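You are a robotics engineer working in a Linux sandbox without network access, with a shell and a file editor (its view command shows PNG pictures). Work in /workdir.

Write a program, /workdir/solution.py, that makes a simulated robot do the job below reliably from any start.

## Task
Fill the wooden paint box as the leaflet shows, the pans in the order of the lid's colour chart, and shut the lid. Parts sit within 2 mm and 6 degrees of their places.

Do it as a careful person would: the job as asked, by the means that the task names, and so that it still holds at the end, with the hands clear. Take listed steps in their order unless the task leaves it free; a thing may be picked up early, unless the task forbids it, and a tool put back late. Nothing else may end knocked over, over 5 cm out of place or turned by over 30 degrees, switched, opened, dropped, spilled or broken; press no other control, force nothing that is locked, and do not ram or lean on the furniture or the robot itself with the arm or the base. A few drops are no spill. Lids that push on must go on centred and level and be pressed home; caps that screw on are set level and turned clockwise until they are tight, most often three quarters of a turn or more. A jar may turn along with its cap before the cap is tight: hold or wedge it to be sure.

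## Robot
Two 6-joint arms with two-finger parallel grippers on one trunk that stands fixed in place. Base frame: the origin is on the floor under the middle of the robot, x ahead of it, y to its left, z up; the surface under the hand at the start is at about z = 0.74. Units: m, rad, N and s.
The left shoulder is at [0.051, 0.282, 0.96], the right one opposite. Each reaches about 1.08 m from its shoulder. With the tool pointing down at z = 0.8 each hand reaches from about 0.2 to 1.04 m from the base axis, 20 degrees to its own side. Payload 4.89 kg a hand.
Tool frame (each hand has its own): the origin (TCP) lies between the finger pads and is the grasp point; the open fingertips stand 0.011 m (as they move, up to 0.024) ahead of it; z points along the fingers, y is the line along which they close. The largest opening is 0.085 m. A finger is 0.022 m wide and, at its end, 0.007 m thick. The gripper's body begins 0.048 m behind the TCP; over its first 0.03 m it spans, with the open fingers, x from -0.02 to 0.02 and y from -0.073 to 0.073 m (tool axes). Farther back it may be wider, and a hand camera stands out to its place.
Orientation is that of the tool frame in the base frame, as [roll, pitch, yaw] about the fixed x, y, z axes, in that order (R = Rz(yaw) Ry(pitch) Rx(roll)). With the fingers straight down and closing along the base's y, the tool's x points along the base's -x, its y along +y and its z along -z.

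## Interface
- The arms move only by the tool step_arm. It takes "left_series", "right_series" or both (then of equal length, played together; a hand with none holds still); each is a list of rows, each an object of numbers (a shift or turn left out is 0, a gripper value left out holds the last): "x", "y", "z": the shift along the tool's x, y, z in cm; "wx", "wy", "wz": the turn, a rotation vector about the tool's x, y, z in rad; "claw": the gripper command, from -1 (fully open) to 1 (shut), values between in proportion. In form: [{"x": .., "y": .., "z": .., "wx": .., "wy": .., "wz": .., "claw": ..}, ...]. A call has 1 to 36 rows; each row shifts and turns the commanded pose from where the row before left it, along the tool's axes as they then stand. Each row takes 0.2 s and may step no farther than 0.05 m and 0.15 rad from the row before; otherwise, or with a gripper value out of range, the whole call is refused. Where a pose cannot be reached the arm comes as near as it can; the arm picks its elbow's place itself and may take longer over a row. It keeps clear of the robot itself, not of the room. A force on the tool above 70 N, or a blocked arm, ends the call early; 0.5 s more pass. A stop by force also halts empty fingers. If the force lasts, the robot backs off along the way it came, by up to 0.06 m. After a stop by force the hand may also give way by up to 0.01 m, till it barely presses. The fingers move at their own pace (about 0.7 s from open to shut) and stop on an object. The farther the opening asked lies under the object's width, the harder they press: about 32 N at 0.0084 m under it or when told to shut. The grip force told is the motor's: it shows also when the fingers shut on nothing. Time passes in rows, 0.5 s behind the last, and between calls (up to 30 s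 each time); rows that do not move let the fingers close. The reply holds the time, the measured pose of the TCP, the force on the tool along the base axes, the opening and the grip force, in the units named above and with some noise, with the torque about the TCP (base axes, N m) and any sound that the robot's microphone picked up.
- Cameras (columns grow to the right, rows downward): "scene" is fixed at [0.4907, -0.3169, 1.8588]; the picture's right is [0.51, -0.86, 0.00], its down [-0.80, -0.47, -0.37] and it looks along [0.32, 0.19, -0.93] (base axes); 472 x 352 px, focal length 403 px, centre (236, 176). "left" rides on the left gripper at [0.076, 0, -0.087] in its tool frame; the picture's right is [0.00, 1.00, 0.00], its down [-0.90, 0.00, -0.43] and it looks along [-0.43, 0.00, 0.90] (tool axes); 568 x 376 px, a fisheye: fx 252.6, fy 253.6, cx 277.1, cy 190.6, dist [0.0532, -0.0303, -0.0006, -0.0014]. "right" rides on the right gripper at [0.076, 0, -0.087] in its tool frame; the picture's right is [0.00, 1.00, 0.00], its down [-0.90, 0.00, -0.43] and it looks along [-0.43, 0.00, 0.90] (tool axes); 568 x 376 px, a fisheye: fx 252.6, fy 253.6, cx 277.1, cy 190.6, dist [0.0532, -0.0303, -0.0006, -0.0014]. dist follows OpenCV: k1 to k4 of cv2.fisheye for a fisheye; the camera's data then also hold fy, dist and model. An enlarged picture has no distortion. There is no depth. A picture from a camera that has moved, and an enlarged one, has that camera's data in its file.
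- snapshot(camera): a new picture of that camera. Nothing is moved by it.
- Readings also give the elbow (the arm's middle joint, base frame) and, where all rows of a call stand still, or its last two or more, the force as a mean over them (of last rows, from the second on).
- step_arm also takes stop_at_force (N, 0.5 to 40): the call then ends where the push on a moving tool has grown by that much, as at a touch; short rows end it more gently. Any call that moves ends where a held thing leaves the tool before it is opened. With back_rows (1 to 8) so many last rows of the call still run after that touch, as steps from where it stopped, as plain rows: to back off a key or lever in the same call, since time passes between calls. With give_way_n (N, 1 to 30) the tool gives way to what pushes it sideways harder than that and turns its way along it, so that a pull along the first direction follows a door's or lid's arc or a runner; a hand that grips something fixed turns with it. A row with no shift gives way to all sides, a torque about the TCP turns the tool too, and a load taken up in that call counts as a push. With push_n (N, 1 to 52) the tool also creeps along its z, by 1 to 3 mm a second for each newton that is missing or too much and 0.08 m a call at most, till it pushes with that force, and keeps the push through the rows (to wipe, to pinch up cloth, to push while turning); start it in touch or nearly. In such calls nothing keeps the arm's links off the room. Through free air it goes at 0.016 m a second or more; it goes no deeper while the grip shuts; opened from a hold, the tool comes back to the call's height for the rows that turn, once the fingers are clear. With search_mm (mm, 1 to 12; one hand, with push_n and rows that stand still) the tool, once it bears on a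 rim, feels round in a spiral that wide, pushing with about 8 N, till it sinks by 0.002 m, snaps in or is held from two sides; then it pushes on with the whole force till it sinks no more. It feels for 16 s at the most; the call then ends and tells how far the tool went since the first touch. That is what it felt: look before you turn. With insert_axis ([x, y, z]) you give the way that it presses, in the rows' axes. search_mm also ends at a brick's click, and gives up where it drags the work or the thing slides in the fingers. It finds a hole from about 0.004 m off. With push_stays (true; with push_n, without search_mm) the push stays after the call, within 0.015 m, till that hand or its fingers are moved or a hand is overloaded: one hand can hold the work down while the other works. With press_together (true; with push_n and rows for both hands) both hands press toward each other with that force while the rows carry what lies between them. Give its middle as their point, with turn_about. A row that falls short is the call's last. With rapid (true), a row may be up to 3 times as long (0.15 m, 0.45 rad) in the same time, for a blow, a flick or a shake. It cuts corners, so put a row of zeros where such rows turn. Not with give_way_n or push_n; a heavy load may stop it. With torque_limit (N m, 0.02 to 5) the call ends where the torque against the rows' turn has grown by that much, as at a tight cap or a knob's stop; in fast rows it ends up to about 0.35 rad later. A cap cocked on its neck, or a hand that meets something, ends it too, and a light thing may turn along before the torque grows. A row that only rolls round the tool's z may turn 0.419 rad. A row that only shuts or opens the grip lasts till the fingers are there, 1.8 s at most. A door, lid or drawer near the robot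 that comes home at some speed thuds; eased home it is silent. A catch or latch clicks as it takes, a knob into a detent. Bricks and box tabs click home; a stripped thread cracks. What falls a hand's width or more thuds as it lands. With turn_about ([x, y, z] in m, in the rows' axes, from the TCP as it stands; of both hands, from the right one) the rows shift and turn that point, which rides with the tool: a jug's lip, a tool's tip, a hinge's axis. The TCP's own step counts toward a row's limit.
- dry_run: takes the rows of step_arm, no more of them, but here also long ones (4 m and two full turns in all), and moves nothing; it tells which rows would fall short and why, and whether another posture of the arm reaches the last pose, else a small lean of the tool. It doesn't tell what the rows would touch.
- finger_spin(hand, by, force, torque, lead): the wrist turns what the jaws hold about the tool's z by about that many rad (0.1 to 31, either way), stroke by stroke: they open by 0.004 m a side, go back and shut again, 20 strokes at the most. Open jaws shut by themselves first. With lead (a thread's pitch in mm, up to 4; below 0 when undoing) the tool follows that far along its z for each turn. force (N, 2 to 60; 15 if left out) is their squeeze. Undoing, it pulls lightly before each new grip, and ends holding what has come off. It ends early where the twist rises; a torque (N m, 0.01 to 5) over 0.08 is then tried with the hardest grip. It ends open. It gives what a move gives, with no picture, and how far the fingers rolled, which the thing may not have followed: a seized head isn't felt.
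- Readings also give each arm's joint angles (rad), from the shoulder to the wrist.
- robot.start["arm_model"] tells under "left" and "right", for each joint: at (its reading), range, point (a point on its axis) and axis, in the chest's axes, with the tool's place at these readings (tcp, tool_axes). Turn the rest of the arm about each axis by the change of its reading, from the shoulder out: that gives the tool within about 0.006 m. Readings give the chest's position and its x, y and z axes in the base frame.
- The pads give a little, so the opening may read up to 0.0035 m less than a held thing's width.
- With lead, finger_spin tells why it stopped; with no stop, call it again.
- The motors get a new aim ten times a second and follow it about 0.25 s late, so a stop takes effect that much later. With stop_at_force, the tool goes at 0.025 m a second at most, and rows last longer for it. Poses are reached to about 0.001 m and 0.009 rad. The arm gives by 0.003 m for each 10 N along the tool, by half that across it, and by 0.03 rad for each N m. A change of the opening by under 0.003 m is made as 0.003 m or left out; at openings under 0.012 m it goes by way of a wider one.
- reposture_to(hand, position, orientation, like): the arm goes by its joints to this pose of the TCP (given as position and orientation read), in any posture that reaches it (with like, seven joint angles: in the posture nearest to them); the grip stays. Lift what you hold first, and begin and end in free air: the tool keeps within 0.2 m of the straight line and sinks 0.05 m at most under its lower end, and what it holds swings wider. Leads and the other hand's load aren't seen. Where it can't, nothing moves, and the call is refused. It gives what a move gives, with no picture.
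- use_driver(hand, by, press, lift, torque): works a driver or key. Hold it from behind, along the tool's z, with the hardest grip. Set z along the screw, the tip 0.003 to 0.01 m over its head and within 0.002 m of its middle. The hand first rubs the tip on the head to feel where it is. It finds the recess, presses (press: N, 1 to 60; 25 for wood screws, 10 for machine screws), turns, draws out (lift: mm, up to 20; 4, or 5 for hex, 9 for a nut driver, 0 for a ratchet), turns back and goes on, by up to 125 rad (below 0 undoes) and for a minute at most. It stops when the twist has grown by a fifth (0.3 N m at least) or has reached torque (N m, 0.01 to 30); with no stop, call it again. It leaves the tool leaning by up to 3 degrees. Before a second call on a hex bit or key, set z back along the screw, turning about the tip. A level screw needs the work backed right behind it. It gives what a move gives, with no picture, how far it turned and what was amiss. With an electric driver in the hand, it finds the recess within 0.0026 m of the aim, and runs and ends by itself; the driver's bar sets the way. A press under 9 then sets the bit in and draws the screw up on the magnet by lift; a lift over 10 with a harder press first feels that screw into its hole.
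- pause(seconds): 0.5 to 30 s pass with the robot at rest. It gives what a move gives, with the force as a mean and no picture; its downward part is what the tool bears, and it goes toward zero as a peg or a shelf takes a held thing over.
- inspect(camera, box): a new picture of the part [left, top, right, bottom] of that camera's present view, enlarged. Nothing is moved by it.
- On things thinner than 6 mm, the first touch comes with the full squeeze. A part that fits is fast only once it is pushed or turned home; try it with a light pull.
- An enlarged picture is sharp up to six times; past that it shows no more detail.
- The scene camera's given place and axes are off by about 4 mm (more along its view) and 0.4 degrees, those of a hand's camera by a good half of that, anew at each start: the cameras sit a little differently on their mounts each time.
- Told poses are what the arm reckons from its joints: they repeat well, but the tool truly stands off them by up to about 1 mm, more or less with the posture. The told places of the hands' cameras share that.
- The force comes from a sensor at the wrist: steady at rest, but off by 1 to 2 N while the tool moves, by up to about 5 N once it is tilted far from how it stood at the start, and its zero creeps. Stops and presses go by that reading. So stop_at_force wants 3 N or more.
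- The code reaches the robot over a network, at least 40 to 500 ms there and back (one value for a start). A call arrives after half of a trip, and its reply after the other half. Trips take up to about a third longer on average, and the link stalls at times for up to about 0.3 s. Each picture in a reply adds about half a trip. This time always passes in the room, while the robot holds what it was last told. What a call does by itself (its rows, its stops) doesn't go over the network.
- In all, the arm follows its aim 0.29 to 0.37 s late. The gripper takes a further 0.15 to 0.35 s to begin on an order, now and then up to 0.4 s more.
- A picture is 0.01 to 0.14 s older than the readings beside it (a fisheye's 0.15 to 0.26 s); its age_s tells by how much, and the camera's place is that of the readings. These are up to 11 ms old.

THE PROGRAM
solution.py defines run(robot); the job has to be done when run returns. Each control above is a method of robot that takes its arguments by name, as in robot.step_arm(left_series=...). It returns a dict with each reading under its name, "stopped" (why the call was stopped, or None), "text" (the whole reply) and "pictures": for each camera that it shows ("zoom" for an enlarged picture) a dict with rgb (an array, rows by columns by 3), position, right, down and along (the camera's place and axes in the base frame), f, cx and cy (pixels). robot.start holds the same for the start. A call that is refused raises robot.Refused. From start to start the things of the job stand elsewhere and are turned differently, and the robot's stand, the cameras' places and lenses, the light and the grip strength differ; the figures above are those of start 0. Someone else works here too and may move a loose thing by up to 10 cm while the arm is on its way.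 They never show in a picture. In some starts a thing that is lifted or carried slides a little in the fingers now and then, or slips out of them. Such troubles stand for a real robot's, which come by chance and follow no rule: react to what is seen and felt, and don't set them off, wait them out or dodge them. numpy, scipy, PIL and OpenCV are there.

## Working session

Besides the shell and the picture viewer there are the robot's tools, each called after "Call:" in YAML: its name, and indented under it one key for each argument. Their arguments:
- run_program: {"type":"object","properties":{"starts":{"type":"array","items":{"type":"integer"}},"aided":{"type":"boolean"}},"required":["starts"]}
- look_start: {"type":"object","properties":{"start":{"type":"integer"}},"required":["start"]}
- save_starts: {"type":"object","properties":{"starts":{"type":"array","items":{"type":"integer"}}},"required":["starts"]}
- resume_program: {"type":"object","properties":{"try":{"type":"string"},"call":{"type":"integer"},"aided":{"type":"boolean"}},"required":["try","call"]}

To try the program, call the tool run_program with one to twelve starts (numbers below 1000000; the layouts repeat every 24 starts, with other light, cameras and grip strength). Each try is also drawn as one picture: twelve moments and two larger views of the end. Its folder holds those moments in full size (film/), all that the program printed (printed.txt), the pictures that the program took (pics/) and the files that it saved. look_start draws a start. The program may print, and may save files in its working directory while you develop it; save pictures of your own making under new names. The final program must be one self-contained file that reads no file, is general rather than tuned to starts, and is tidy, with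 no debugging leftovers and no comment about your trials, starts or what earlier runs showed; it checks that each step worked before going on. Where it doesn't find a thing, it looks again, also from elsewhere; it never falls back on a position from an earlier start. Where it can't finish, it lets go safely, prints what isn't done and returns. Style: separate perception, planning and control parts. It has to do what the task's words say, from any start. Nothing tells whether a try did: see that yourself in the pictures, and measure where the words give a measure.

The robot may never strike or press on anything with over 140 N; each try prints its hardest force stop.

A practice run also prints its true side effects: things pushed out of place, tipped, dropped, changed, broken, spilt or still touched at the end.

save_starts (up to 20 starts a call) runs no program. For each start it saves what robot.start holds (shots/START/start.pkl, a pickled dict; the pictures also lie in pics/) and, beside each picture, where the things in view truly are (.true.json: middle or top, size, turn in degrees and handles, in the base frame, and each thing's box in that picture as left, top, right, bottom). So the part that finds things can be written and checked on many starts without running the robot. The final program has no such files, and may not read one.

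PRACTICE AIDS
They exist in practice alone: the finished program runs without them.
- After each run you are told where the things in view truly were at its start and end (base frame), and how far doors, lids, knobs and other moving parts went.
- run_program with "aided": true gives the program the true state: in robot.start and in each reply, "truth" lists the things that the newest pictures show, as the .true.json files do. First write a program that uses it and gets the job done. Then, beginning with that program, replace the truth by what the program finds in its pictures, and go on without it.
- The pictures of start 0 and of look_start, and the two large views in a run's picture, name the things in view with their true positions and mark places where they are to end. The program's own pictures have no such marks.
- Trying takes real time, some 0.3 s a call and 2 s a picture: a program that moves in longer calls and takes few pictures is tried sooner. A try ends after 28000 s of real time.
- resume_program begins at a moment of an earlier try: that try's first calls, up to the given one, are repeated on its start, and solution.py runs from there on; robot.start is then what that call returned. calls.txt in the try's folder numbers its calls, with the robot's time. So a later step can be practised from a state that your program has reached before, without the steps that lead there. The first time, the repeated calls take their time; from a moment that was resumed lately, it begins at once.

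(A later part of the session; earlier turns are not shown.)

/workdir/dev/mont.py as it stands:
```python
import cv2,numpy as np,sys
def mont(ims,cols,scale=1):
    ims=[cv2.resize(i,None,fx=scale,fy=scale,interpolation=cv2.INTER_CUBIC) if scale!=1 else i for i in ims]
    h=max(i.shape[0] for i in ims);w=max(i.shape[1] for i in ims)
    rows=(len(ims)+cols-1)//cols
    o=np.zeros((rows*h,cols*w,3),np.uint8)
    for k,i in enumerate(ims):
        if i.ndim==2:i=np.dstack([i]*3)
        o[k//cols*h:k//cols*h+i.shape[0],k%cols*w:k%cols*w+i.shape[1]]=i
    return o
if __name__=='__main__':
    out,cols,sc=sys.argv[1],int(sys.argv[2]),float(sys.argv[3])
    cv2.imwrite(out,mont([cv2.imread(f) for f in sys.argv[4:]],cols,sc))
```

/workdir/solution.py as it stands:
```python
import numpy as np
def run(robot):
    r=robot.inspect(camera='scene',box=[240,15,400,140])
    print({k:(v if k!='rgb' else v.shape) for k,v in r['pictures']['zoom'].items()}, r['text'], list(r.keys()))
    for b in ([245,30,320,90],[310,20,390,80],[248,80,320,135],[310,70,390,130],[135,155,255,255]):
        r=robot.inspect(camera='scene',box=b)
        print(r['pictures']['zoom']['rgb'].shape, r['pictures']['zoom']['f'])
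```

View /workdir/view/a.png

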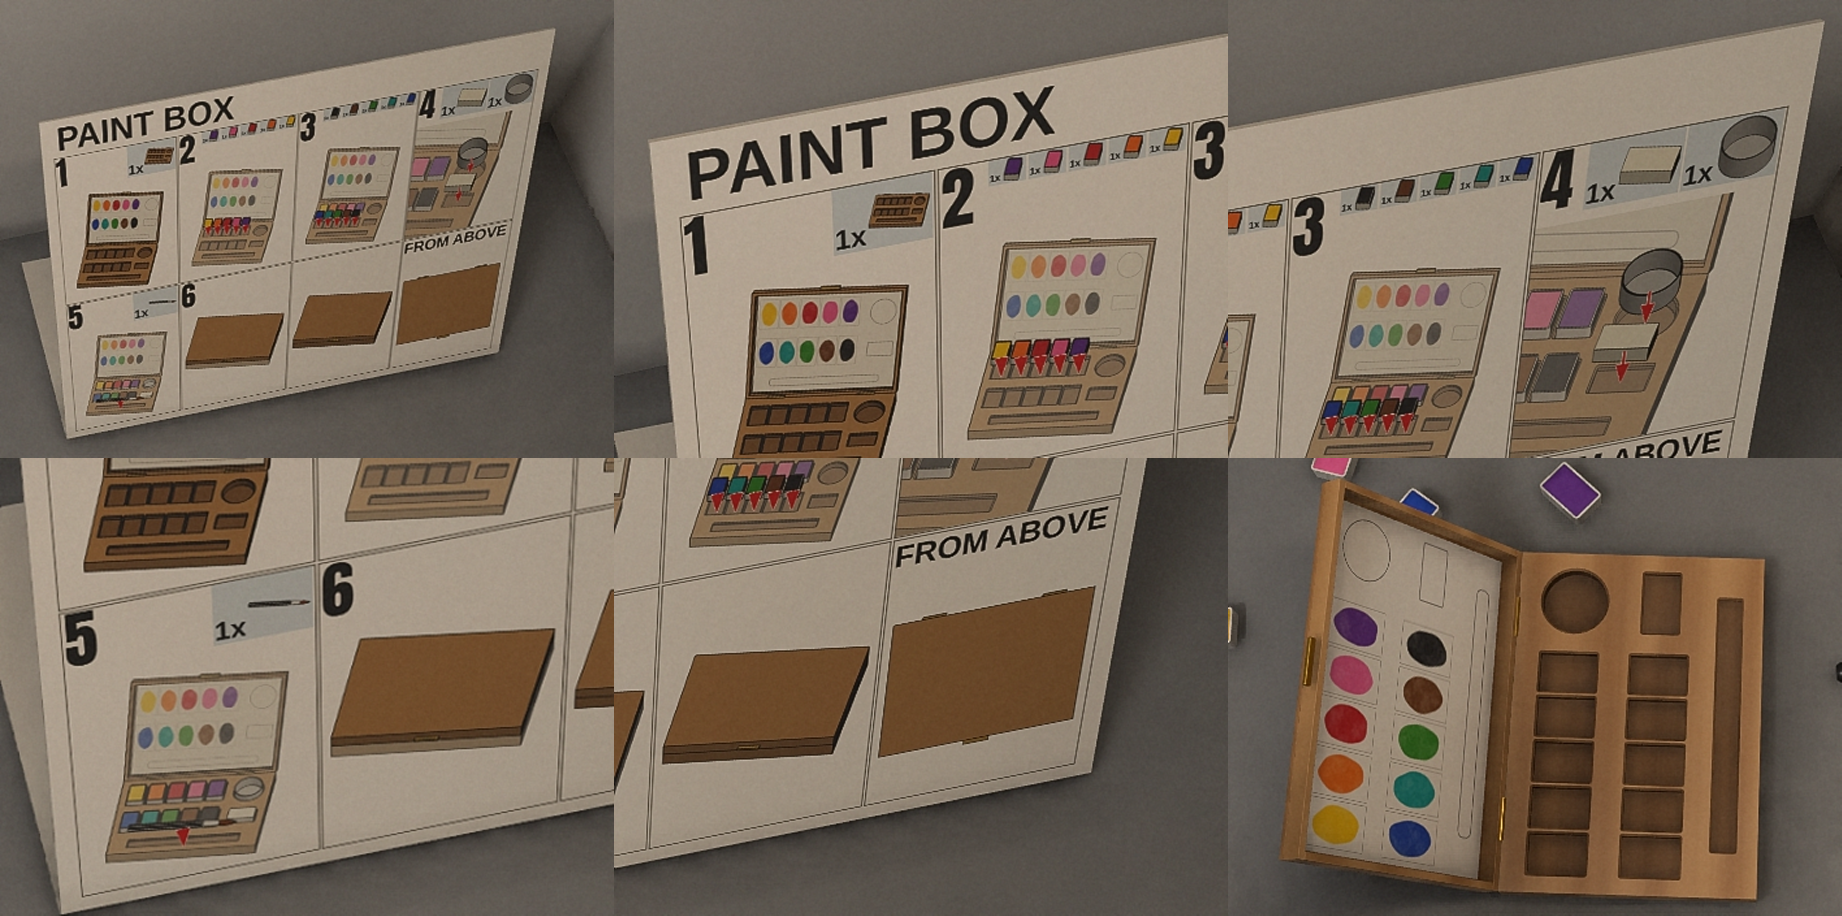

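```bash
cd /workdir; python3 - <<'E'
import pickle,json,numpy as np
for i in range(24):
    s=pickle.load(open(f'shots/{i}/start.pkl','rb'))
    T={}
    for c in ['scene','left','right']:
        for t in json.load(open(f'shots/{i}/pics/000_{c}.true.json'))['things']: T[t['name']]=t
    b=T['wooden paint box'];c=np.array(b['centre'][:2]);a=np.radians(b['yaw']);R=np.array([[np.cos(a),-np.sin(a)],[np.sin(a),np.cos(a)]])
    ax={h:np.array(s['arm_model'][h]['point'][0][:2])+np.array(s['chest position'][:2]) for h in('left','right')}
    cup=c+R@[0.085,0.045]
    far=max(min(np.linalg.norm(np.array(t['centre'][:2])-ax[h]) for h in ax) for n,t in T.items() if 'box' not in n)
    under=[(n.split()[1],np.round(R.T@(np.array(t['centre'][:2])-c)*1000).astype(int).tolist()) for n,t in T.items() if 'box' not in n and abs((R.T@(np.array(t['centre'][:2])-c))[0])<0.16 and 0.08<(R.T@(np.array(t['centre'][:2])-c))[1]<0.25]
    print(i,s['chest position'],s['arm_model']['left']['point'][0],'cup',[round(np.linalg.norm(cup-ax[h]),2) for h in ax],'far',round(far,2),under)
for i in range(0,24,3):
    s=pickle.load(open(f'shots/{i}/start.pkl','rb'))
    print(s['left_position'],s['left_orientation'],s['right_position'],s['right_joint angles'],[(p['f'],p['cx'],p['rgb'].shape,p.get('dist')) for p in s['pictures'].values()][:2])
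E
python3 dev/mont.py view/a.png 3 1 $(for i in 1 2 3 4 5 6 ; do echo shots/$i/pics/000_left.png; done)
```

```text
0 [-0.0, 0.0001, 0.9602] [0.06, 0.42, 0.0] cup [np.float64(0.95), np.float64(1.0)] far 0.93 [('yellow', [71, 155]), ('pink', [-139, 163])]
1 [0.0, -0.0, 0.96] [0.06, 0.42, 0.0] cup [np.float64(1.05), np.float64(0.81)] far 1.01 [('red', [-94, 211])]
2 [0.0001, -0.0, 0.96] [0.06, 0.42, 0.0] cup [np.float64(1.05), np.float64(0.97)] far 0.91 [('green', [-115, 192]), ('wax', [-30, 240])]
3 [-0.0001, -0.0001, 0.96] [0.06, 0.42, 0.0] cup [np.float64(0.77), np.float64(0.88)] far 1.0 [('green', [120, 153]), ('red', [-13, 176]), ('blue', [127, 240])]
4 [0.0001, 0.0001, 0.9601] [0.06, 0.42, 0.0] cup [np.float64(1.02), np.float64(0.98)] far 0.97 [('red', [-95, 163]), ('yellow', [79, 135])]
5 [-0.0, -0.0, 0.9601] [0.06, 0.42, 0.0] cup [np.float64(0.89), np.float64(0.84)] far 0.91 []
6 [-0.0, -0.0001, 0.9599] [0.06, 0.42, 0.0] cup [np.float64(0.75), np.float64(0.68)] far 0.93 [('orange', [114, 214]), ('water', [-130, 191])]
7 [0.0, 0.0001, 0.9599] [0.06, 0.42, 0.0] cup [np.float64(0.88), np.float64(0.93)] far 0.97 [('red', [-9, 201]), ('black', [153, 138])]
8 [0.0, -0.0, 0.9599] [0.06, 0.42, 0.0] cup [np.float64(0.97), np.float64(0.95)] far 0.86 [('blue', [-76, 190]), ('pink', [84, 242])]
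9 [0.0, 0.0, 0.96] [0.06, 0.42, 0.0] cup [np.float64(0.92), np.float64(0.81)] far 0.93 []
10 [0.0001, -0.0001, 0.96] [0.06, 0.42, 0.0] cup [np.float64(1.0), np.float64(1.07)] far 0.88 [('blue', [-25, 148]), ('black', [-143, 179])]
11 [-0.0001, -0.0, 0.9601] [0.06, 0.42, 0.0] cup [np.float64(1.0), np.float64(0.77)] far 1.05 [('red', [-153, 157]), ('yellow', [-90, 232])]
12 [-0.0001, -0.0001, 0.9601] [0.06, 0.42, 0.0] cup [np.float64(0.93), np.float64(0.84)] far 0.84 []
13 [0.0001, 0.0, 0.9601] [0.06, 0.42, 0.0] cup [np.float64(0.89), np.float64(0.84)] far 0.97 [('blue', [-52, 183])]
14 [0.0003, -0.0, 0.9601] [0.06, 0.42, 0.0] cup [np.float64(1.05), np.float64(1.0)] far 0.96 [('blue', [45, 137]), ('yellow', [-35, 175])]
15 [-0.0001, 0.0001, 0.9601] [0.06, 0.42, 0.0] cup [np.float64(0.85), np.float64(0.8)] far 1.01 [('black', [84, 138]), ('pink', [136, 226]), ('wax', [-60, 206])]
16 [0.0001, 0.0001, 0.96] [0.06, 0.42, 0.0] cup [np.float64(0.97), np.float64(1.11)] far 0.84 []
17 [0.0001, 0.0, 0.96] [0.06, 0.42, 0.0] cup [np.float64(1.01), np.float64(0.95)] far 0.8 [('brown', [-127, 202])]
18 [0.0002, 0.0001, 0.9601] [0.06, 0.42, 0.0] cup [np.float64(0.9), np.float64(0.96)] far 0.96 [('red', [-54, 165]), ('yellow', [-131, 234]), ('black', [99, 222]), ('pink', [-64, 239]), ('wax', [66, 148])]
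19 [-0.0002, 0.0001, 0.96] [0.06, 0.42, 0.0] cup [np.float64(0.91), np.float64(0.59)] far 0.95 []
20 [0.0, 0.0001, 0.9601] [0.06, 0.42, 0.0] cup [np.float64(0.95), np.float64(0.86)] far 0.88 []
21 [0.0001, 0.0001, 0.9599] [0.06, 0.42, 0.0] cup [np.float64(0.81), np.float64(0.84)] far 0.84 [('green', [0, 156]), ('blue', [128, 136]), ('water', [-124, 223])]
22 [0.0002, 0.0001, 0.9601] [0.06, 0.42, 0.0] cup [np.float64(0.88), np.float64(0.86)] far 0.97 [('red', [-87, 195]), ('blue', [143, 169]), ('black', [19, 181])]
23 [0.0, -0.0002, 0.96] [0.06, 0.42, 0.0] cup [np.float64(0.89), np.float64(1.05)] far 0.9 [('blue', [118, 134]), ('yellow', [35, 208])]
[0.5658, 0.2532, 1.0036] [-3.141, 0.0, -3.141] [0.5868, -0.2354, 1.0378] [0.094, 0.148, 0.0, 1.684, 1.833, 1.571, 0.089] [(402.9, 236.0, (352, 472, 3), None), (252.6, 277.1, (376, 568, 3), array([ 0.0532, -0.0303, -0.0006, -0.0014]))]
[0.528, 0.4452, 1.0542] [3.142, 0.002, -3.141] [0.555, -0.0795, 1.0752] [0.377, 0.232, 0.0, 1.484, 1.716, 1.571, 0.379] [(481.3, 236.0, (352, 472, 3), None), (252.6, 277.1, (376, 568, 3), array([ 0.0532, -0.0303, -0.0006, -0.0014]))]
[0.5415, 0.2786, 1.0799] [-3.141, -0.002, -3.14] [0.5212, -0.2071, 1.0522] [0.166, 0.019, 0.0, 1.785, 1.805, 1.571, 0.164] [(354.9, 236.0, (352, 472, 3), None), (252.6, 277.1, (376, 568, 3), array([ 0.0532, -0.0303, -0.0006, -0.0014]))]
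[0.5638, 0.3123, 1.0026] [3.141, 0.0, -3.141] [0.6286, -0.2009, 1.0353] [0.145, 0.269, 0.0, 1.541, 1.812, 1.569, 0.147] [(474.9, 236.0, (352, 472, 3), None), (252.6, 277.1, (376, 568, 3), array([ 0.0532, -0.0303, -0.0006, -0.0014]))]
[0.6306, 0.4309, 0.9816] [3.142, 0.0, -3.141] [0.6217, -0.2017, 1.0268] [0.147, 0.26, 0.0, 1.574, 1.834, 1.569, 0.147] [(406.7, 236.0, (352, 472, 3), None), (252.6, 277.1, (376, 568, 3), array([ 0.0532, -0.0303, -0.0006, -0.0014]))]
[0.6544, 0.2443, 0.9946] [-3.141, 0.0, -3.14] [0.5513, -0.3055, 1.049] [-0.04, 0.012, 0.0, 1.799, 1.813, 1.571, -0.04] [(432.2, 236.0, (352, 472, 3), None), (252.6, 277.1, (376, 568, 3), array([ 0.0532, -0.0303, -0.0006, -0.0014]))]
[0.4949, 0.2631, 1.0608] [3.142, 0.0, -3.142] [0.5416, -0.1442, 0.9882] [0.276, 0.178, 0.0, 1.778, 1.958, 1.571, 0.276] [(374.0, 236.0, (352, 472, 3), None), (252.6, 277.1, (376, 568, 3), array([ 0.0532, -0.0303, -0.0006, -0.0014]))]
[0.5335, 0.174, 0.9868] [-3.142, 0.002, -3.138] [0.6359, -0.3489, 1.0074] [-0.11, 0.222, 0.0, 1.676, 1.897, 1.571, -0.11] [(427.2, 236.0, (352, 472, 3), None), (252.6, 277.1, (376, 568, 3), array([ 0.0532, -0.0303, -0.0006, -0.0014]))]
```

View /workdir/view/a.png

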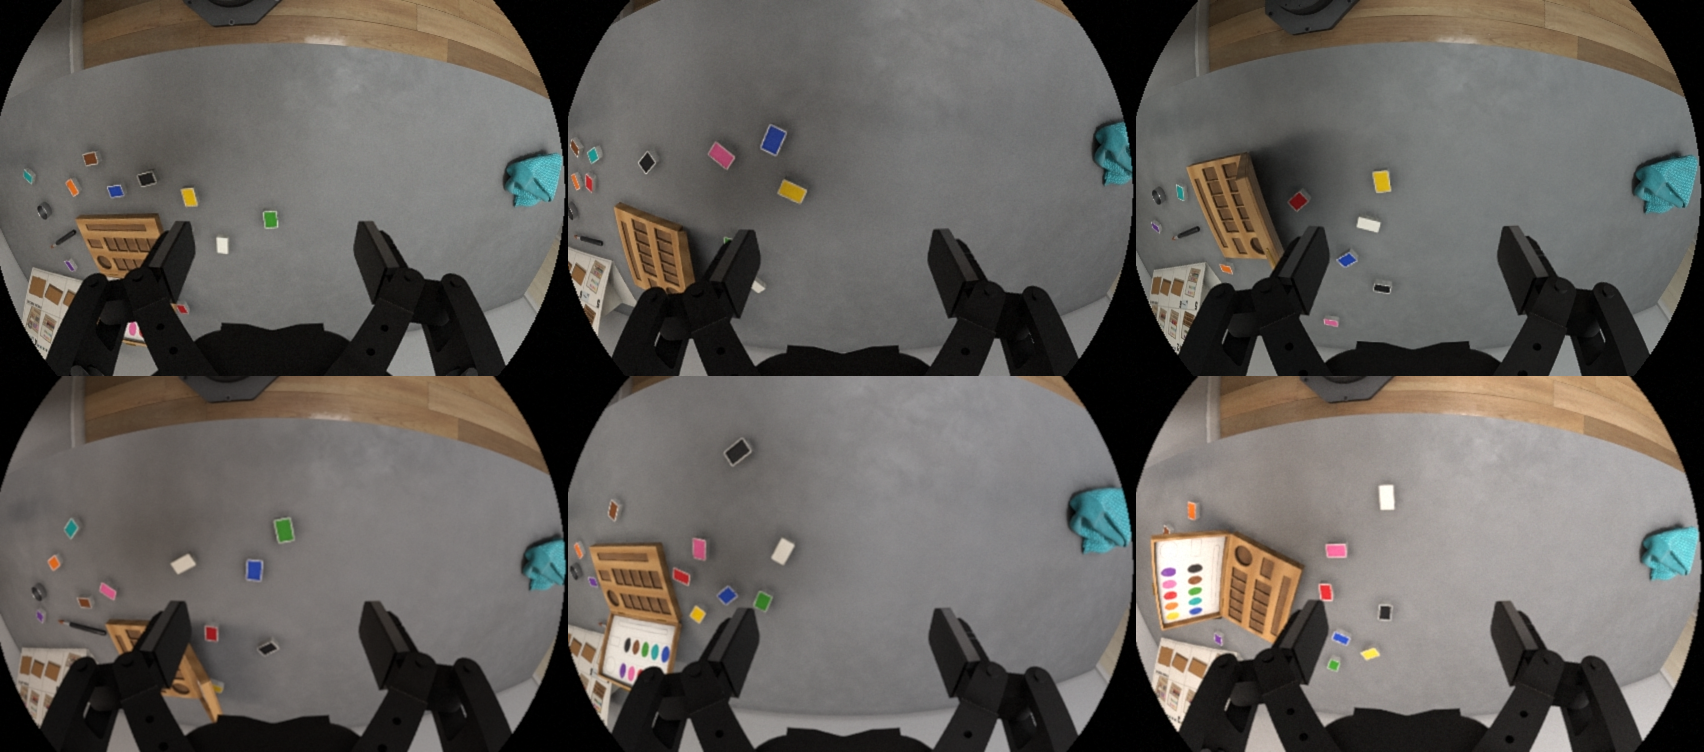

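```bash
cd /workdir; cat > dev/probe_lib.py <<'E'
import numpy as np, pickle, time
from scipy.spatial.transform import Rotation as Rot
DOWN=np.diag([-1.,1.,-1.])
def rz(a): return Rot.from_rotvec([0,0,a]).as_matrix()
def rv(v): return Rot.from_rotvec(v).as_matrix()
class R0:
    def __init__(s,robot):
        s.r=robot; s.last=robot.start; s.log=[]; s.cmd={h:s.pose(h) for h in('left','right')}
        s.truth={}
        s.upd(robot.start)
    def upd(s,r):
        t=r.get('truth')
        if t:
            for x in (t['things'] if isinstance(t,dict) else t): s.truth[x['name']]=x
    def pose(s,h): return np.array(s.last[h+'_position']),Rot.from_euler('xyz',s.last[h+'_orientation']).as_matrix()
    def go(s,h,p,R=None,claw=None,step=0.04,hold=0,**kw):
        p0,Ra=s.cmd[h]; p=np.array(p,float); R=Ra if R is None else R
        w=Rot.from_matrix(Ra.T@R).as_rotvec()
        n=max(1,int(np.ceil(max(np.linalg.norm(p-p0)/step,np.linalg.norm(w)/0.14))))
        rows=[];Rc=Ra
        for i in range(n):
            d=Rc.T@(p-p0)/n*100
            row=dict(x=d[0],y=d[1],z=d[2],wx=w[0]/n,wy=w[1]/n,wz=w[2]/n)
            if claw is not None: row['claw']=claw
            rows.append({k:float(v) for k,v in row.items()});Rc=Rc@rv(w/n)
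        rows+=[{'x':0.0}]*hold
        for i in range(0,len(rows),36):
            s.last=s.r.step_arm(**{h+'_series':rows[i:i+36]},**kw); s.upd(s.last)
            if s.last['stopped']: break
        s.cmd[h]=(p,R) if not s.last['stopped'] else s.pose(h)
        return s.last
    def pic(s,cam,box=None,tag=''):
        r=s.r.snapshot(camera=cam) if box is None else s.r.inspect(camera=cam,box=[int(b) for b in box])
        s.upd(r)
        p=r['pictures']['zoom' if box is not None else cam]
        s.log.append(dict(tag=tag,cam=cam,pic=p,read={k:v for k,v in s.last.items() if k not in('pictures','truth')},truth=dict(s.truth)))
        return p
    def save(s): pickle.dump(s.log,open('log.pkl','wb'))
def proj(p,X):
    d=np.atleast_2d(X)-p['position']; x,y,z=d@p['right'],d@p['down'],d@p['along']
    if p.get('model')=='fisheye':
        r=np.hypot(x,y)+1e-12;t=np.arctan2(r,z);k=p['dist'];td=t*(1+k[0]*t**2+k[1]*t**4+k[2]*t**6+k[3]*t**8)
        return np.c_[p['cx']+p['f']*td*x/r,p['cy']+p['fy']*td*y/r]
    return np.c_[p['cx']+p['f']*x/z,p['cy']+p.get('fy',p['f'])*y/z]
E
cat dev/probe_lib.py > solution.py; cat >> solution.py <<'E'
def run(robot):
    s=R0(robot); print(type(robot.start['truth']), str(robot.start['truth'])[:200])
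    b=s.truth['wooden paint box']; c=np.array(b['centre']); a=np.radians(b['yaw'])
    t=time.time()
    r=s.go('left',[0.35,0.42,1.0],DOWN)
    print(r['text'],list(r.keys()),list(r.get('pictures',{})),time.time()-t)
    h='right'
    for k,(dx,dy,z,yaw) in enumerate([(-0.05,0,0.97,0),(0,-0.05,0.95,1.57),(0.02,-0.03,0.95,2.6),(-0.05,-0.01,0.86,0),(0.03,-0.01,0.86,0)]):
        p=c+rz(a)@[dx,dy,0];p[2]=z
        r=s.go(h,p,rz(a+yaw)@DOWN)
        P,R=s.pose(h);print('err',np.round((P-p)*1000,2),np.round(Rot.from_matrix(R@s.cmd[h][1].T).as_rotvec(),4),r['stopped'],r['t'])
        s.last=robot.pause(seconds=0.5)
        P,R=s.pose(h);print('err',np.round((P-p)*1000,2),np.round(Rot.from_matrix(R@s.cmd[h][1].T).as_rotvec(),4))
        pic=s.pic(h)
        print(np.round(R.T@(pic['position']-P),4),np.round(R.T@pic['along'],4))
        z=s.pic(h,[127,20,427,220]);print({k:(v if k!='rgb' else v.shape) for k,v in z.items()})
    s.save()
E
```

```text
(no output)
```

Call:
run_program:
  starts: [15]
  aided: true

```text
start 15: the program ran to its end; ended at 30 s after 21 calls; force stops 0; side effects: none; picture: runs/004_start15/film.png
truly, at the start (base frame, m): wooden paint box middle [0.699, -0.112, 0.751], turned 13.0 degrees; large green pan middle [0.986, -0.009, 0.748], turned 137.0 degrees; large red pan middle [0.909, -0.085, 0.748], turned -54.0 degrees; large blue pan middle [0.909, 0.09, 0.748], turned 86.0 degrees; large yellow pan middle [0.604, 0.156, 0.748], turned 102.0 degrees; large black pan middle [0.75, 0.041, 0.748], turned -40.0 degrees; large pink pan middle [0.781, 0.139, 0.748], turned -49.0 degrees; large brown pan middle [0.793, -0.411, 0.748], turned -20.0 degrees; large teal pan middle [0.88, -0.574, 0.748], turned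 -109.0 degrees; large orange pan middle [0.601, -0.428, 0.748], turned -94.0 degrees; large purple pan middle [0.854, -0.287, 0.748], turned -116.0 degrees; steel water cup middle [0.76, -0.305, 0.751], turned 170.0 degrees; white wax block middle [0.594, 0.075, 0.747], turned -51.0 degrees; travel brush middle [0.843, -0.416, 0.747], turned 152.0 degrees; paint box lid middle [0.667, 0.029, 0.824], turned to 125.0 degrees (shut 0.0, open 125.0)
truly, at the end (base frame, m): wooden paint box middle [0.699, -0.112, 0.751], turned 13.0 degrees; large green pan middle [0.986, -0.009, 0.748], turned 137.0 degrees; large red pan middle [0.909, -0.085, 0.748], turned -54.0 degrees; large blue pan middle [0.909, 0.09, 0.748], turned 86.0 degrees; large yellow pan middle [0.604, 0.156, 0.748], turned 102.0 degrees; large black pan middle [0.75, 0.041, 0.748], turned -40.0 degrees; large pink pan middle [0.781, 0.139, 0.748], turned -49.0 degrees; large brown pan middle [0.793, -0.411, 0.748], turned -20.0 degrees; large teal pan middle [0.88, -0.574, 0.748], turned -109.0 degrees; large orange pan middle [0.601, -0.428, 0.748], turned -94.0 degrees; large purple pan middle [0.854, -0.287, 0.748], turned -116.0 degrees; steel water cup middle [0.76, -0.305, 0.751], turned 170.0 degrees; white wax block middle [0.594, 0.075, 0.747], turned -51.0 degrees; travel brush middle [0.843, -0.416, 0.747], turned 152.0 degrees; paint box lid middle [0.667, 0.029, 0.824], turned to 125.0 degrees (shut 0.0, open 125.0)
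truly, parts that move: paint box lid turns from 0 (shut) to 125 (open) degrees: 125 at the start, 125 to 125 on the way, 125 at the end
orque', 'left_width', 'left_grasp_force', 'left_joint angles', 'left_elbow', 'right_position', 'right_orientation', 'right_contact_force', 'right_wrist_torque', 'right_width', 'right_grasp_force', 'right_joint angles', 'right_elbow', "left joints allow a turn about the tool's z of", 'chest position', 'chest axes', 'truth', 'pictures'] [] 2.199643611907959
err [-0.18  0.25 -0.5 ] [-0.0004 -0.0001  0.0007] None 5.0
err [-0.18  0.05 -0.5 ] [ 0.0016  0.0004 -0.0013]
[ 0.076   0.0004 -0.0853] [-0.4313 -0.0016  0.9023]
{'position': array([ 0.576 , -0.1399,  1.0548]), 'right': array([-2.232e-01,  9.748e-01,  1.000e-04]), 'down': array([0.8795, 0.2014, 0.4312]), 'along': array([ 0.4204,  0.0962, -0.9023]), 'f': 356.4, 'cx': 284.1, 'cy': 421.5, 'age_s': 0.182, 'rgb': (568, 568, 3)}
err [-0.45 -0.28 -0.4 ] [-0.0004  0.0016  0.0027] None 10.9
err [-0.45 -0.28 -0.5 ] [-0.0004  0.0016 -0.0013]
[ 0.0753  0.0003 -0.0853] [-4.297e-01 -8.000e-04  9.029e-01]
{'position': array([ 0.7264, -0.2344,  1.0348]), 'right': array([-9.748e-01, -2.228e-01,  7.000e-04]), 'down': array([-0.2009,  0.8803,  0.4297]), 'along': array([-0.0963,  0.4187, -0.9029]), 'f': 356.4, 'cx': 284.1, 'cy': 421.5, 'age_s': 0.18, 'rgb': (568, 568, 3)}
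err [ 0.16 -0.37 -1.  ] [-0.0053  0.0017  0.0007] None 16.1
err [ 0.16 -0.47 -0.7 ] [-0.0034  0.0011 -0.0013]
[ 0.0752 -0.0003 -0.0854] [-4.296e-01  5.000e-04  9.030e-01]
{'position': array([ 0.7971, -0.16  ,  1.0347]), 'right': array([-0.3121, -0.9501,  0.0049]), 'down': array([-0.8573,  0.2839,  0.4297]), 'along': array([-0.4095,  0.13  , -0.903 ]), 'f': 356.4, 'cx': 284.1, 'cy': 421.5, 'age_s': 0.185, 'rgb': (568, 568, 3)}
err [ 0.07 -0.31  0.1 ] [ 0.002  -0.0016  0.0017] None 23.4
err [ 0.17 -0.51  0.3 ] [ 0.002  -0.0016  0.0047]
[ 0.0764  0.0005 -0.0854] [-0.431  -0.0011  0.9023]
{'position': array([ 0.5781, -0.1507,  0.9455]), 'right': array([-2.285e-01,  9.735e-01,  8.000e-04]), 'down': array([0.8777, 0.2056, 0.4328]), 'along': array([ 0.4212,  0.0997, -0.9014]), 'f': 356.4, 'cx': 284.1, 'cy': 421.5, 'age_s': 0.185, 'rgb': (568, 568, 3)}
err [0.02 0.2  0.1 ] [0.0016 0.0004 0.0047] None 27.4
err [-0.18  0.1   0.2 ] [ 0.002  -0.0016  0.0047]
[ 0.0759  0.0001 -0.0856] [-0.4311 -0.0014  0.9024]
{'position': array([ 0.6563, -0.1324,  0.9456]), 'right': array([-2.287e-01,  9.735e-01,  5.000e-04]), 'down': array([0.8776, 0.2059, 0.4328]), 'along': array([ 0.4213,  0.0994, -0.9015]), 'f': 356.4, 'cx': 284.1, 'cy': 421.5, 'age_s': 0.184, 'rgb': (568, 568, 3)}
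```

```bash
cd /workdir; head -c 1400 runs/004_start15/printed.txt; ls runs/004_start15/pics | grep png | tr '\n' ' '; python3 dev/mont.py view/a.png 3 1 runs/004_start15/pics/00[1-9]*right.png runs/004_start15/pics/*zoom.png
```

```text
<class 'list'> [{'name': 'wooden paint box', 'centre': [0.699, -0.112, 0.751], 'size': [0.235, 0.17, 0.022], 'yaw': 13.0, 'tilt': 0, 'foot_top_z': [0.74, 0.762]}, {'name': 'large green pan', 'centre': [0.986, -0.009
t: 2.7
left_position: [0.3502, 0.4196, 0.999]
left_orientation: [-3.138, 0.003, -3.14]
left_contact_force: [0.3, -0.4, -0.2]
left_wrist_torque: [0.06, 0.05, -0.01]
left_width: 0.0851
left_grasp_force: 0.0
left_joint angles: [-0.483, -0.565, 0.0, 2.337, 1.773, 1.566, -0.482]
left_elbow: [-0.139, 0.308, 1.319]
right_position: [0.5513, -0.3054, 1.0491]
right_orientation: [-3.142, 0.002, -3.14]
right_contact_force: [0.0, 0.1, 0.0]
right_wrist_torque: [-0.02, -0.01, 0.02]
right_width: 0.0851
right_grasp_force: 0.0
right_joint angles: [-0.04, 0.012, 0.0, 1.799, 1.813, 1.571, -0.04]
right_elbow: [0.0662, -0.4129, 1.385]
left joints allow a turn about the tool's z of: [2.443, -3.491]
chest position: [-0.0001, 0.0001, 0.9601]
chest axes: [[1.0, 0.0001, 0.0], [-0.0001, 1.0, -0.0001], [0.0, 0.0001, 1.0]] ['stopped', 'text', 't', 'left_position', 'left_orientation', 'left_contact_force', 'left_wrist_torque', 'left_width', 'left_grasp_force', 'left_joint angles', 'left_elbow', 'right_position', 'right_orientation', 'right_contact_force', 'right_wrist_torque', 'right_width', 'right_grasp_force', 'right_joint angles', 'right_elbow', "left joints allow a turn about the tool's z of"000_left.png 000_right.png 000_scene.png 005_right.png 006_zoom.png 010_right.png 011_zoom.png 015_right.png 016_zoom.png 020_right.png 021_zoom.png 025_right.png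 026_zoom.png 
```

View /workdir/view/a.png

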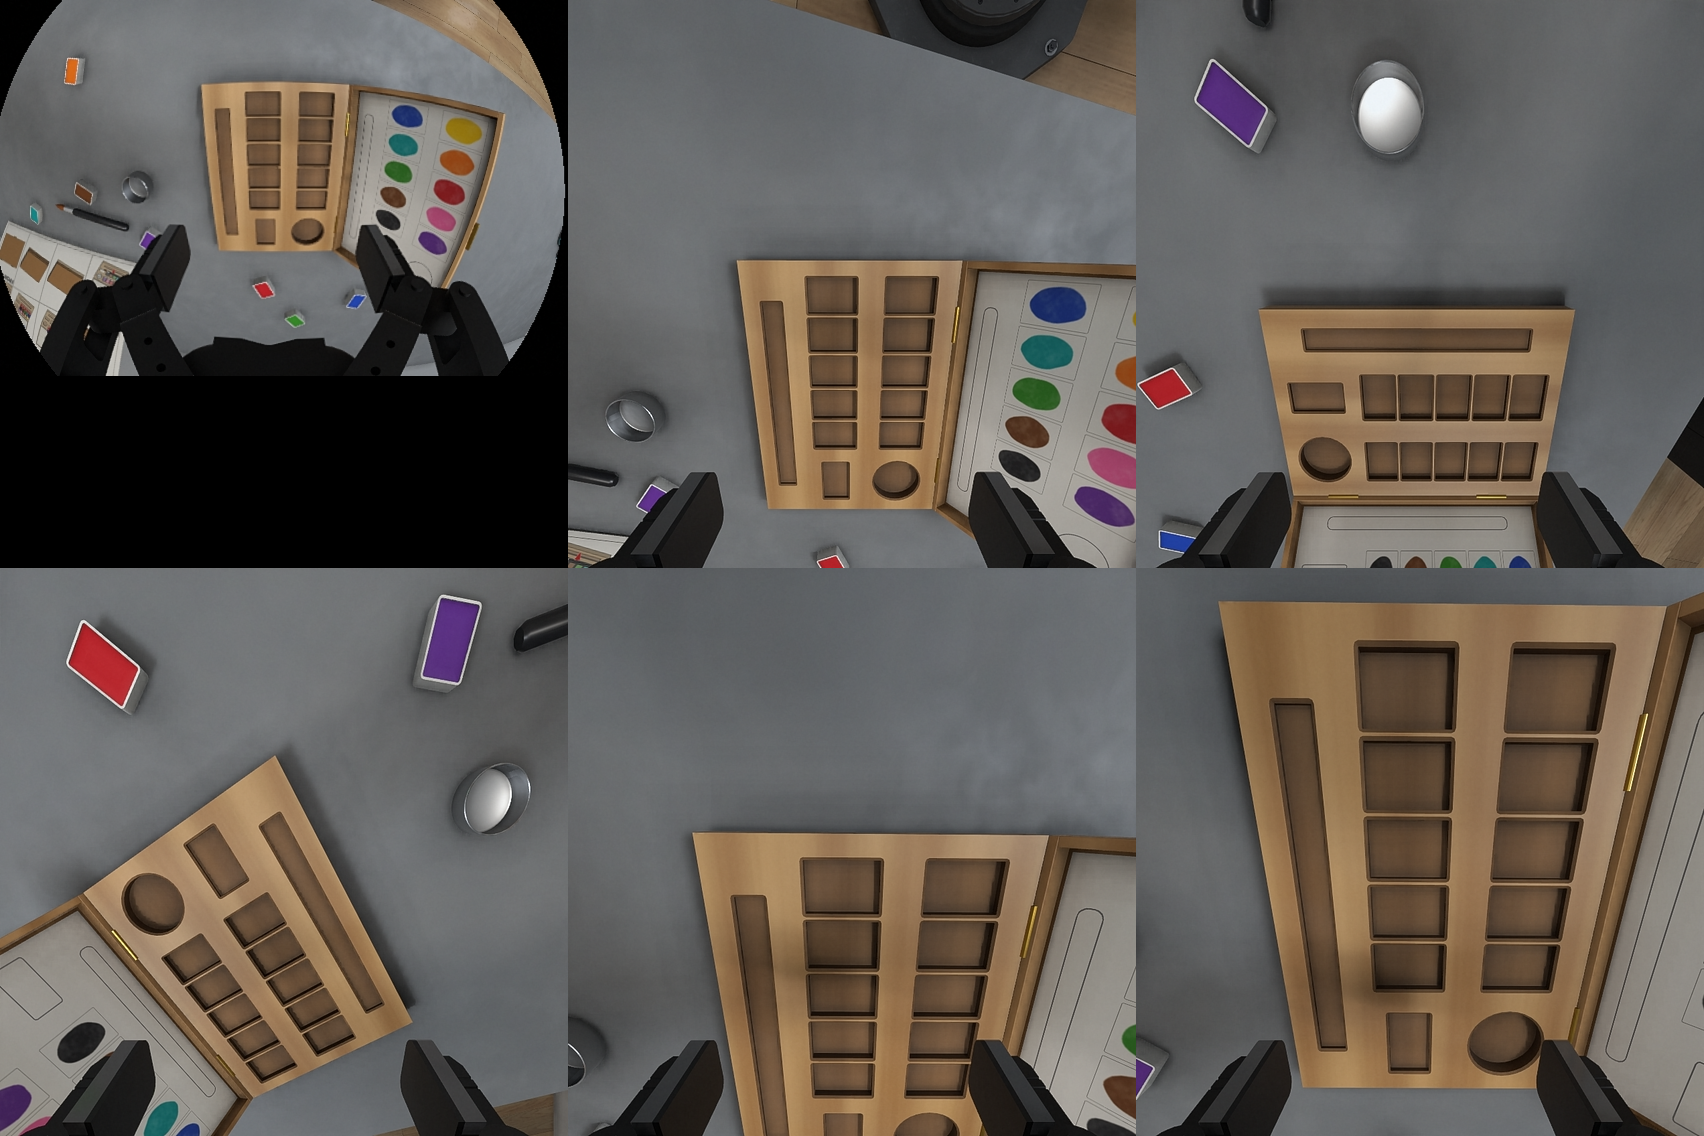

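```bash
cd /workdir; cat > dev/m1.py <<'E'
import sys;sys.path.insert(0,'dev')
from probe_lib import *
import cv2
from mont import mont
L=[l for l in pickle.load(open('runs/004_start15/log.pkl','rb')) if 'dist' not in l['pic']]
c=np.array([0.699,-0.112,0.762]);R=rz(np.radians(13))
ims=[]
for l in (L[1],L[4]):
    p=l['pic']
    gx,gy=np.meshgrid(np.arange(-125,125,.25)/1000,np.arange(95,-95,-.25)/1000)
    X=np.c_[gx.ravel(),gy.ravel(),0*gx.ravel()]@R.T+c
    uv=proj(p,X).astype(np.float32).reshape(*gx.shape,2)
    im=cv2.remap(p['rgb'][...,::-1].copy(),uv[...,0],uv[...,1],cv2.INTER_CUBIC)
    for x in range(-120,121,10):
        for y in range(-90,91,10): cv2.circle(im,(int((x+125)*4),int((95-y)*4)),2 if x%50==0 and y%50==0 else 1,(255,255,0),-1)
    ims.append(im)
cv2.imwrite('view/a.png',mont(ims,2))
E
python3 dev/m1.py
```

```text
(no output)
```

View /workdir/view/a.png

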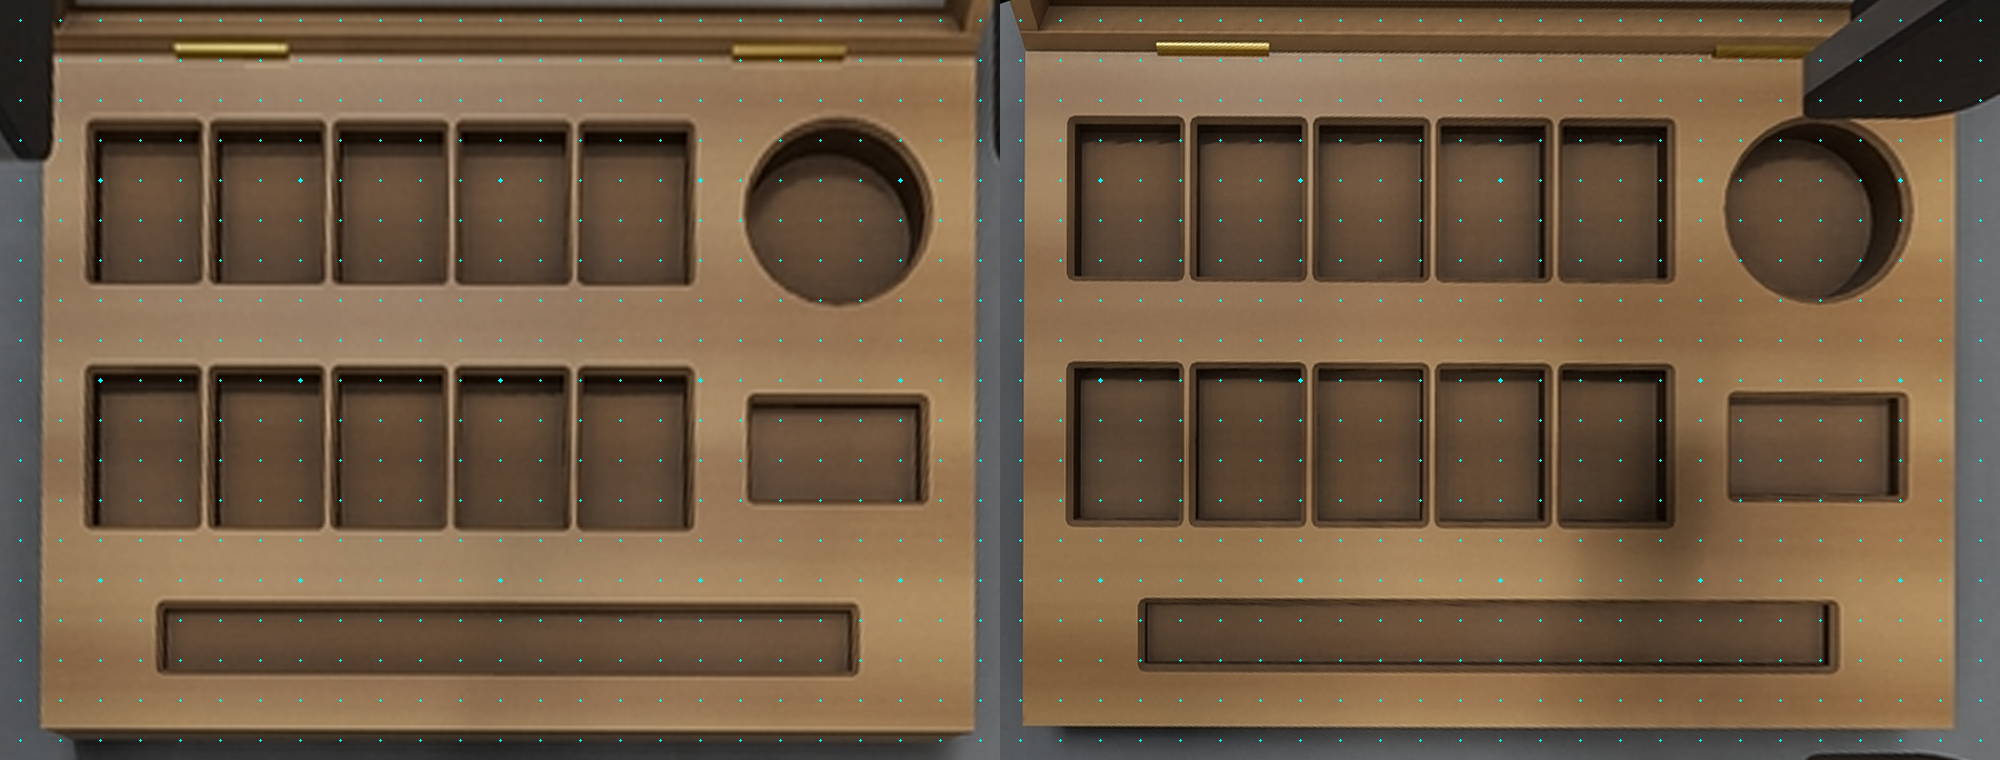

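```bash
cd /workdir; python3 -c "
import pickle
for i in (2,3,10,14):
    p=pickle.load(open(f'shots/{i}/start.pkl','rb'))['pictures']['scene'];print(i,p['position'],p['along'],p['f'])"
cat dev/probe_lib.py > solution.py; cat >> solution.py <<'E'
def run(robot):
    s=R0(robot); sc=robot.start['pictures']['scene']
    for h in('left','right'): s.pic(h,[140,110,420,340],'fingers')
    h='left'
    P=np.array([0.66,0.12,0.98])
    v=P+[0,0,0.07]-sc['position']; v/=np.linalg.norm(v)
    z=np.array([0,0,-1.]);z-=v*(z@v);z/=np.linalg.norm(z)
    Ra=np.c_[np.cross(v,z),v,z]
    if Ra[0,0]>0: Ra=Ra@rz(np.pi)
    Rb=Ra@rz(np.pi/2)
    if Rb[:,0]@v>0: Rb=Ra@rz(-np.pi/2)
    for R,w in ((Ra,0.048),(Rb,0.048),(Rb,0.0),(Rb,0.03)):
        s.go(h,P,R,claw=1-2*w/0.085,hold=5)
        u=proj(sc,[P+R@[x,y,z] for x in(-.1,.1) for y in(0,) for z in(.03,-.17)]); c=u.mean(0); k=(u[:,1].max()-u[:,1].min())/2
        s.pic('scene',[c[0]-k*1.2,c[1]-k,c[0]+k*1.2,c[1]+k],'grip')
    P=np.array([0.55,0.3,0.785])
    for w in (0,0.014,0.026,0.038,0.05,0.06,0.085):
        s.go(h,P,DOWN,claw=1-2*w/0.085,hold=5)
        s.pic(h,[140,110,420,340],'fw')
        r=s.go(h,P-[0,0,0.04],DOWN,step=0.002,stop_at_force=4)
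        print(w,r['left_width'],r['left_position'],r['left_contact_force'],r['stopped'],r['t'])
        r=s.go(h,s.cmd[h][0],hold=2);print('   ',r['left_position'],r['left_contact_force'])
        r=s.go(h,P,DOWN);print('   ',r['left_position'],r['left_orientation'])
    s.save()
E
```

```text
2 [0.1141 0.5748 1.1091] [ 0.6289 -0.7291 -0.27  ] 483.6
3 [0.0992 0.6198 1.2887] [ 0.6623 -0.5653 -0.4917] 481.3
10 [0.1332 0.6022 1.0982] [ 0.618  -0.7408 -0.2633] 430.4
14 [0.0024 0.4865 1.113 ] [ 0.797  -0.5568 -0.2338] 483.6
```

Call:
run_program:
  starts: [2]
  aided: true

```text
start 2: the program crashed; ended at 8 s after 6 calls; force stops 0; side effects: none; picture: runs/005_start2/film.png
truly, at the start (base frame, m): wooden paint box middle [0.88, -0.119, 0.751], turned -16.0 degrees; large green pan middle [0.822, 0.097, 0.748], turned -105.0 degrees; large red pan middle [0.693, -0.249, 0.748], turned 57.0 degrees; large blue pan middle [0.638, 0.201, 0.748], turned -119.0 degrees; large yellow pan middle [0.715, 0.221, 0.748], turned 152.0 degrees; large black pan middle [0.661, -0.034, 0.748], turned -149.0 degrees; large pink pan middle [0.657, 0.119, 0.748], turned 138.0 degrees; large brown pan middle [0.611, -0.274, 0.748], turned -47.0 degrees; large teal pan middle [0.635, -0.198, 0.748], turned -167.0 degrees; large orange pan middle [0.689, -0.318, 0.748], turned -79.0 degrees; large purple pan middle [0.577, -0.363, 0.748], turned -12.0 degrees; steel water cup middle [0.77, -0.414, 0.751], turned -163.0 degrees; white wax block middle [0.917, 0.12, 0.747], turned 39.0 degrees; travel brush middle [0.861, -0.403, 0.747], turned 151.0 degrees; paint box lid middle [0.92, 0.02, 0.824], turned to 125.0 degrees (shut 0.0, open 125.0)
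truly, at the end (base frame, m): wooden paint box middle [0.88, -0.119, 0.751], turned -16.0 degrees; large green pan middle [0.822, 0.097, 0.748], turned -105.0 degrees; large red pan middle [0.693, -0.249, 0.748], turned 57.0 degrees; large blue pan middle [0.638, 0.201, 0.748], turned -119.0 degrees; large yellow pan middle [0.715, 0.221, 0.748], turned 152.0 degrees; large black pan middle [0.661, -0.034, 0.748], turned -149.0 degrees; large pink pan middle [0.657, 0.119, 0.748], turned 138.0 degrees; large brown pan middle [0.611, -0.274, 0.748], turned -47.0 degrees; large teal pan middle [0.635, -0.198, 0.748], turned -167.0 degrees; large orange pan middle [0.689, -0.318, 0.748], turned -79.0 degrees; large purple pan middle [0.577, -0.363, 0.748], turned -12.0 degrees; steel water cup middle [0.77, -0.414, 0.751], turned -163.0 degrees; white wax block middle [0.917, 0.12, 0.747], turned 39.0 degrees; travel brush middle [0.861, -0.403, 0.747], turned 151.0 degrees; paint box lid middle [0.92, 0.02, 0.824], turned to 125.0 degrees (shut 0.0, open 125.0)
truly, parts that move: paint box lid turns from 0 (shut) to 125 (open) degrees: 125 at the start, 125 to 125 on the way, 125 at the end
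Traceback (most recent call last):
  File "solution.py", line 59, in run
    s.pic('scene',[c[0]-k*1.2,c[1]-k,c[0]+k*1.2,c[1]+k],'grip')
    ~~~~~^^^^^^^^^^^^^^^^^^^^^^^^^^^^^^^^^^^^^^^^^^^^^^^^^^^^^^
  File "solution.py", line 33, in pic
    r=s.r.snapshot(camera=cam) if box is None else s.r.inspect(camera=cam,box=[int(b) for b in box])
                                                   ~~~~~~~~~~~^^^^^^^^^^^^^^^^^^^^^^^^^^^^^^^^^^^^^^
Refused: -1 is not a number from 0 to 352
```

```bash
cd /workdir; sed -i 's/P=np.array(\[0.66,0.12,0.98\])/P=np.array([0.64,0.10,0.955])/; s/box=\[int(b) for b in box\]/box=[max(0,int(b)) for b in box]/' solution.py dev/probe_lib.py
```

```text
(no output)
```

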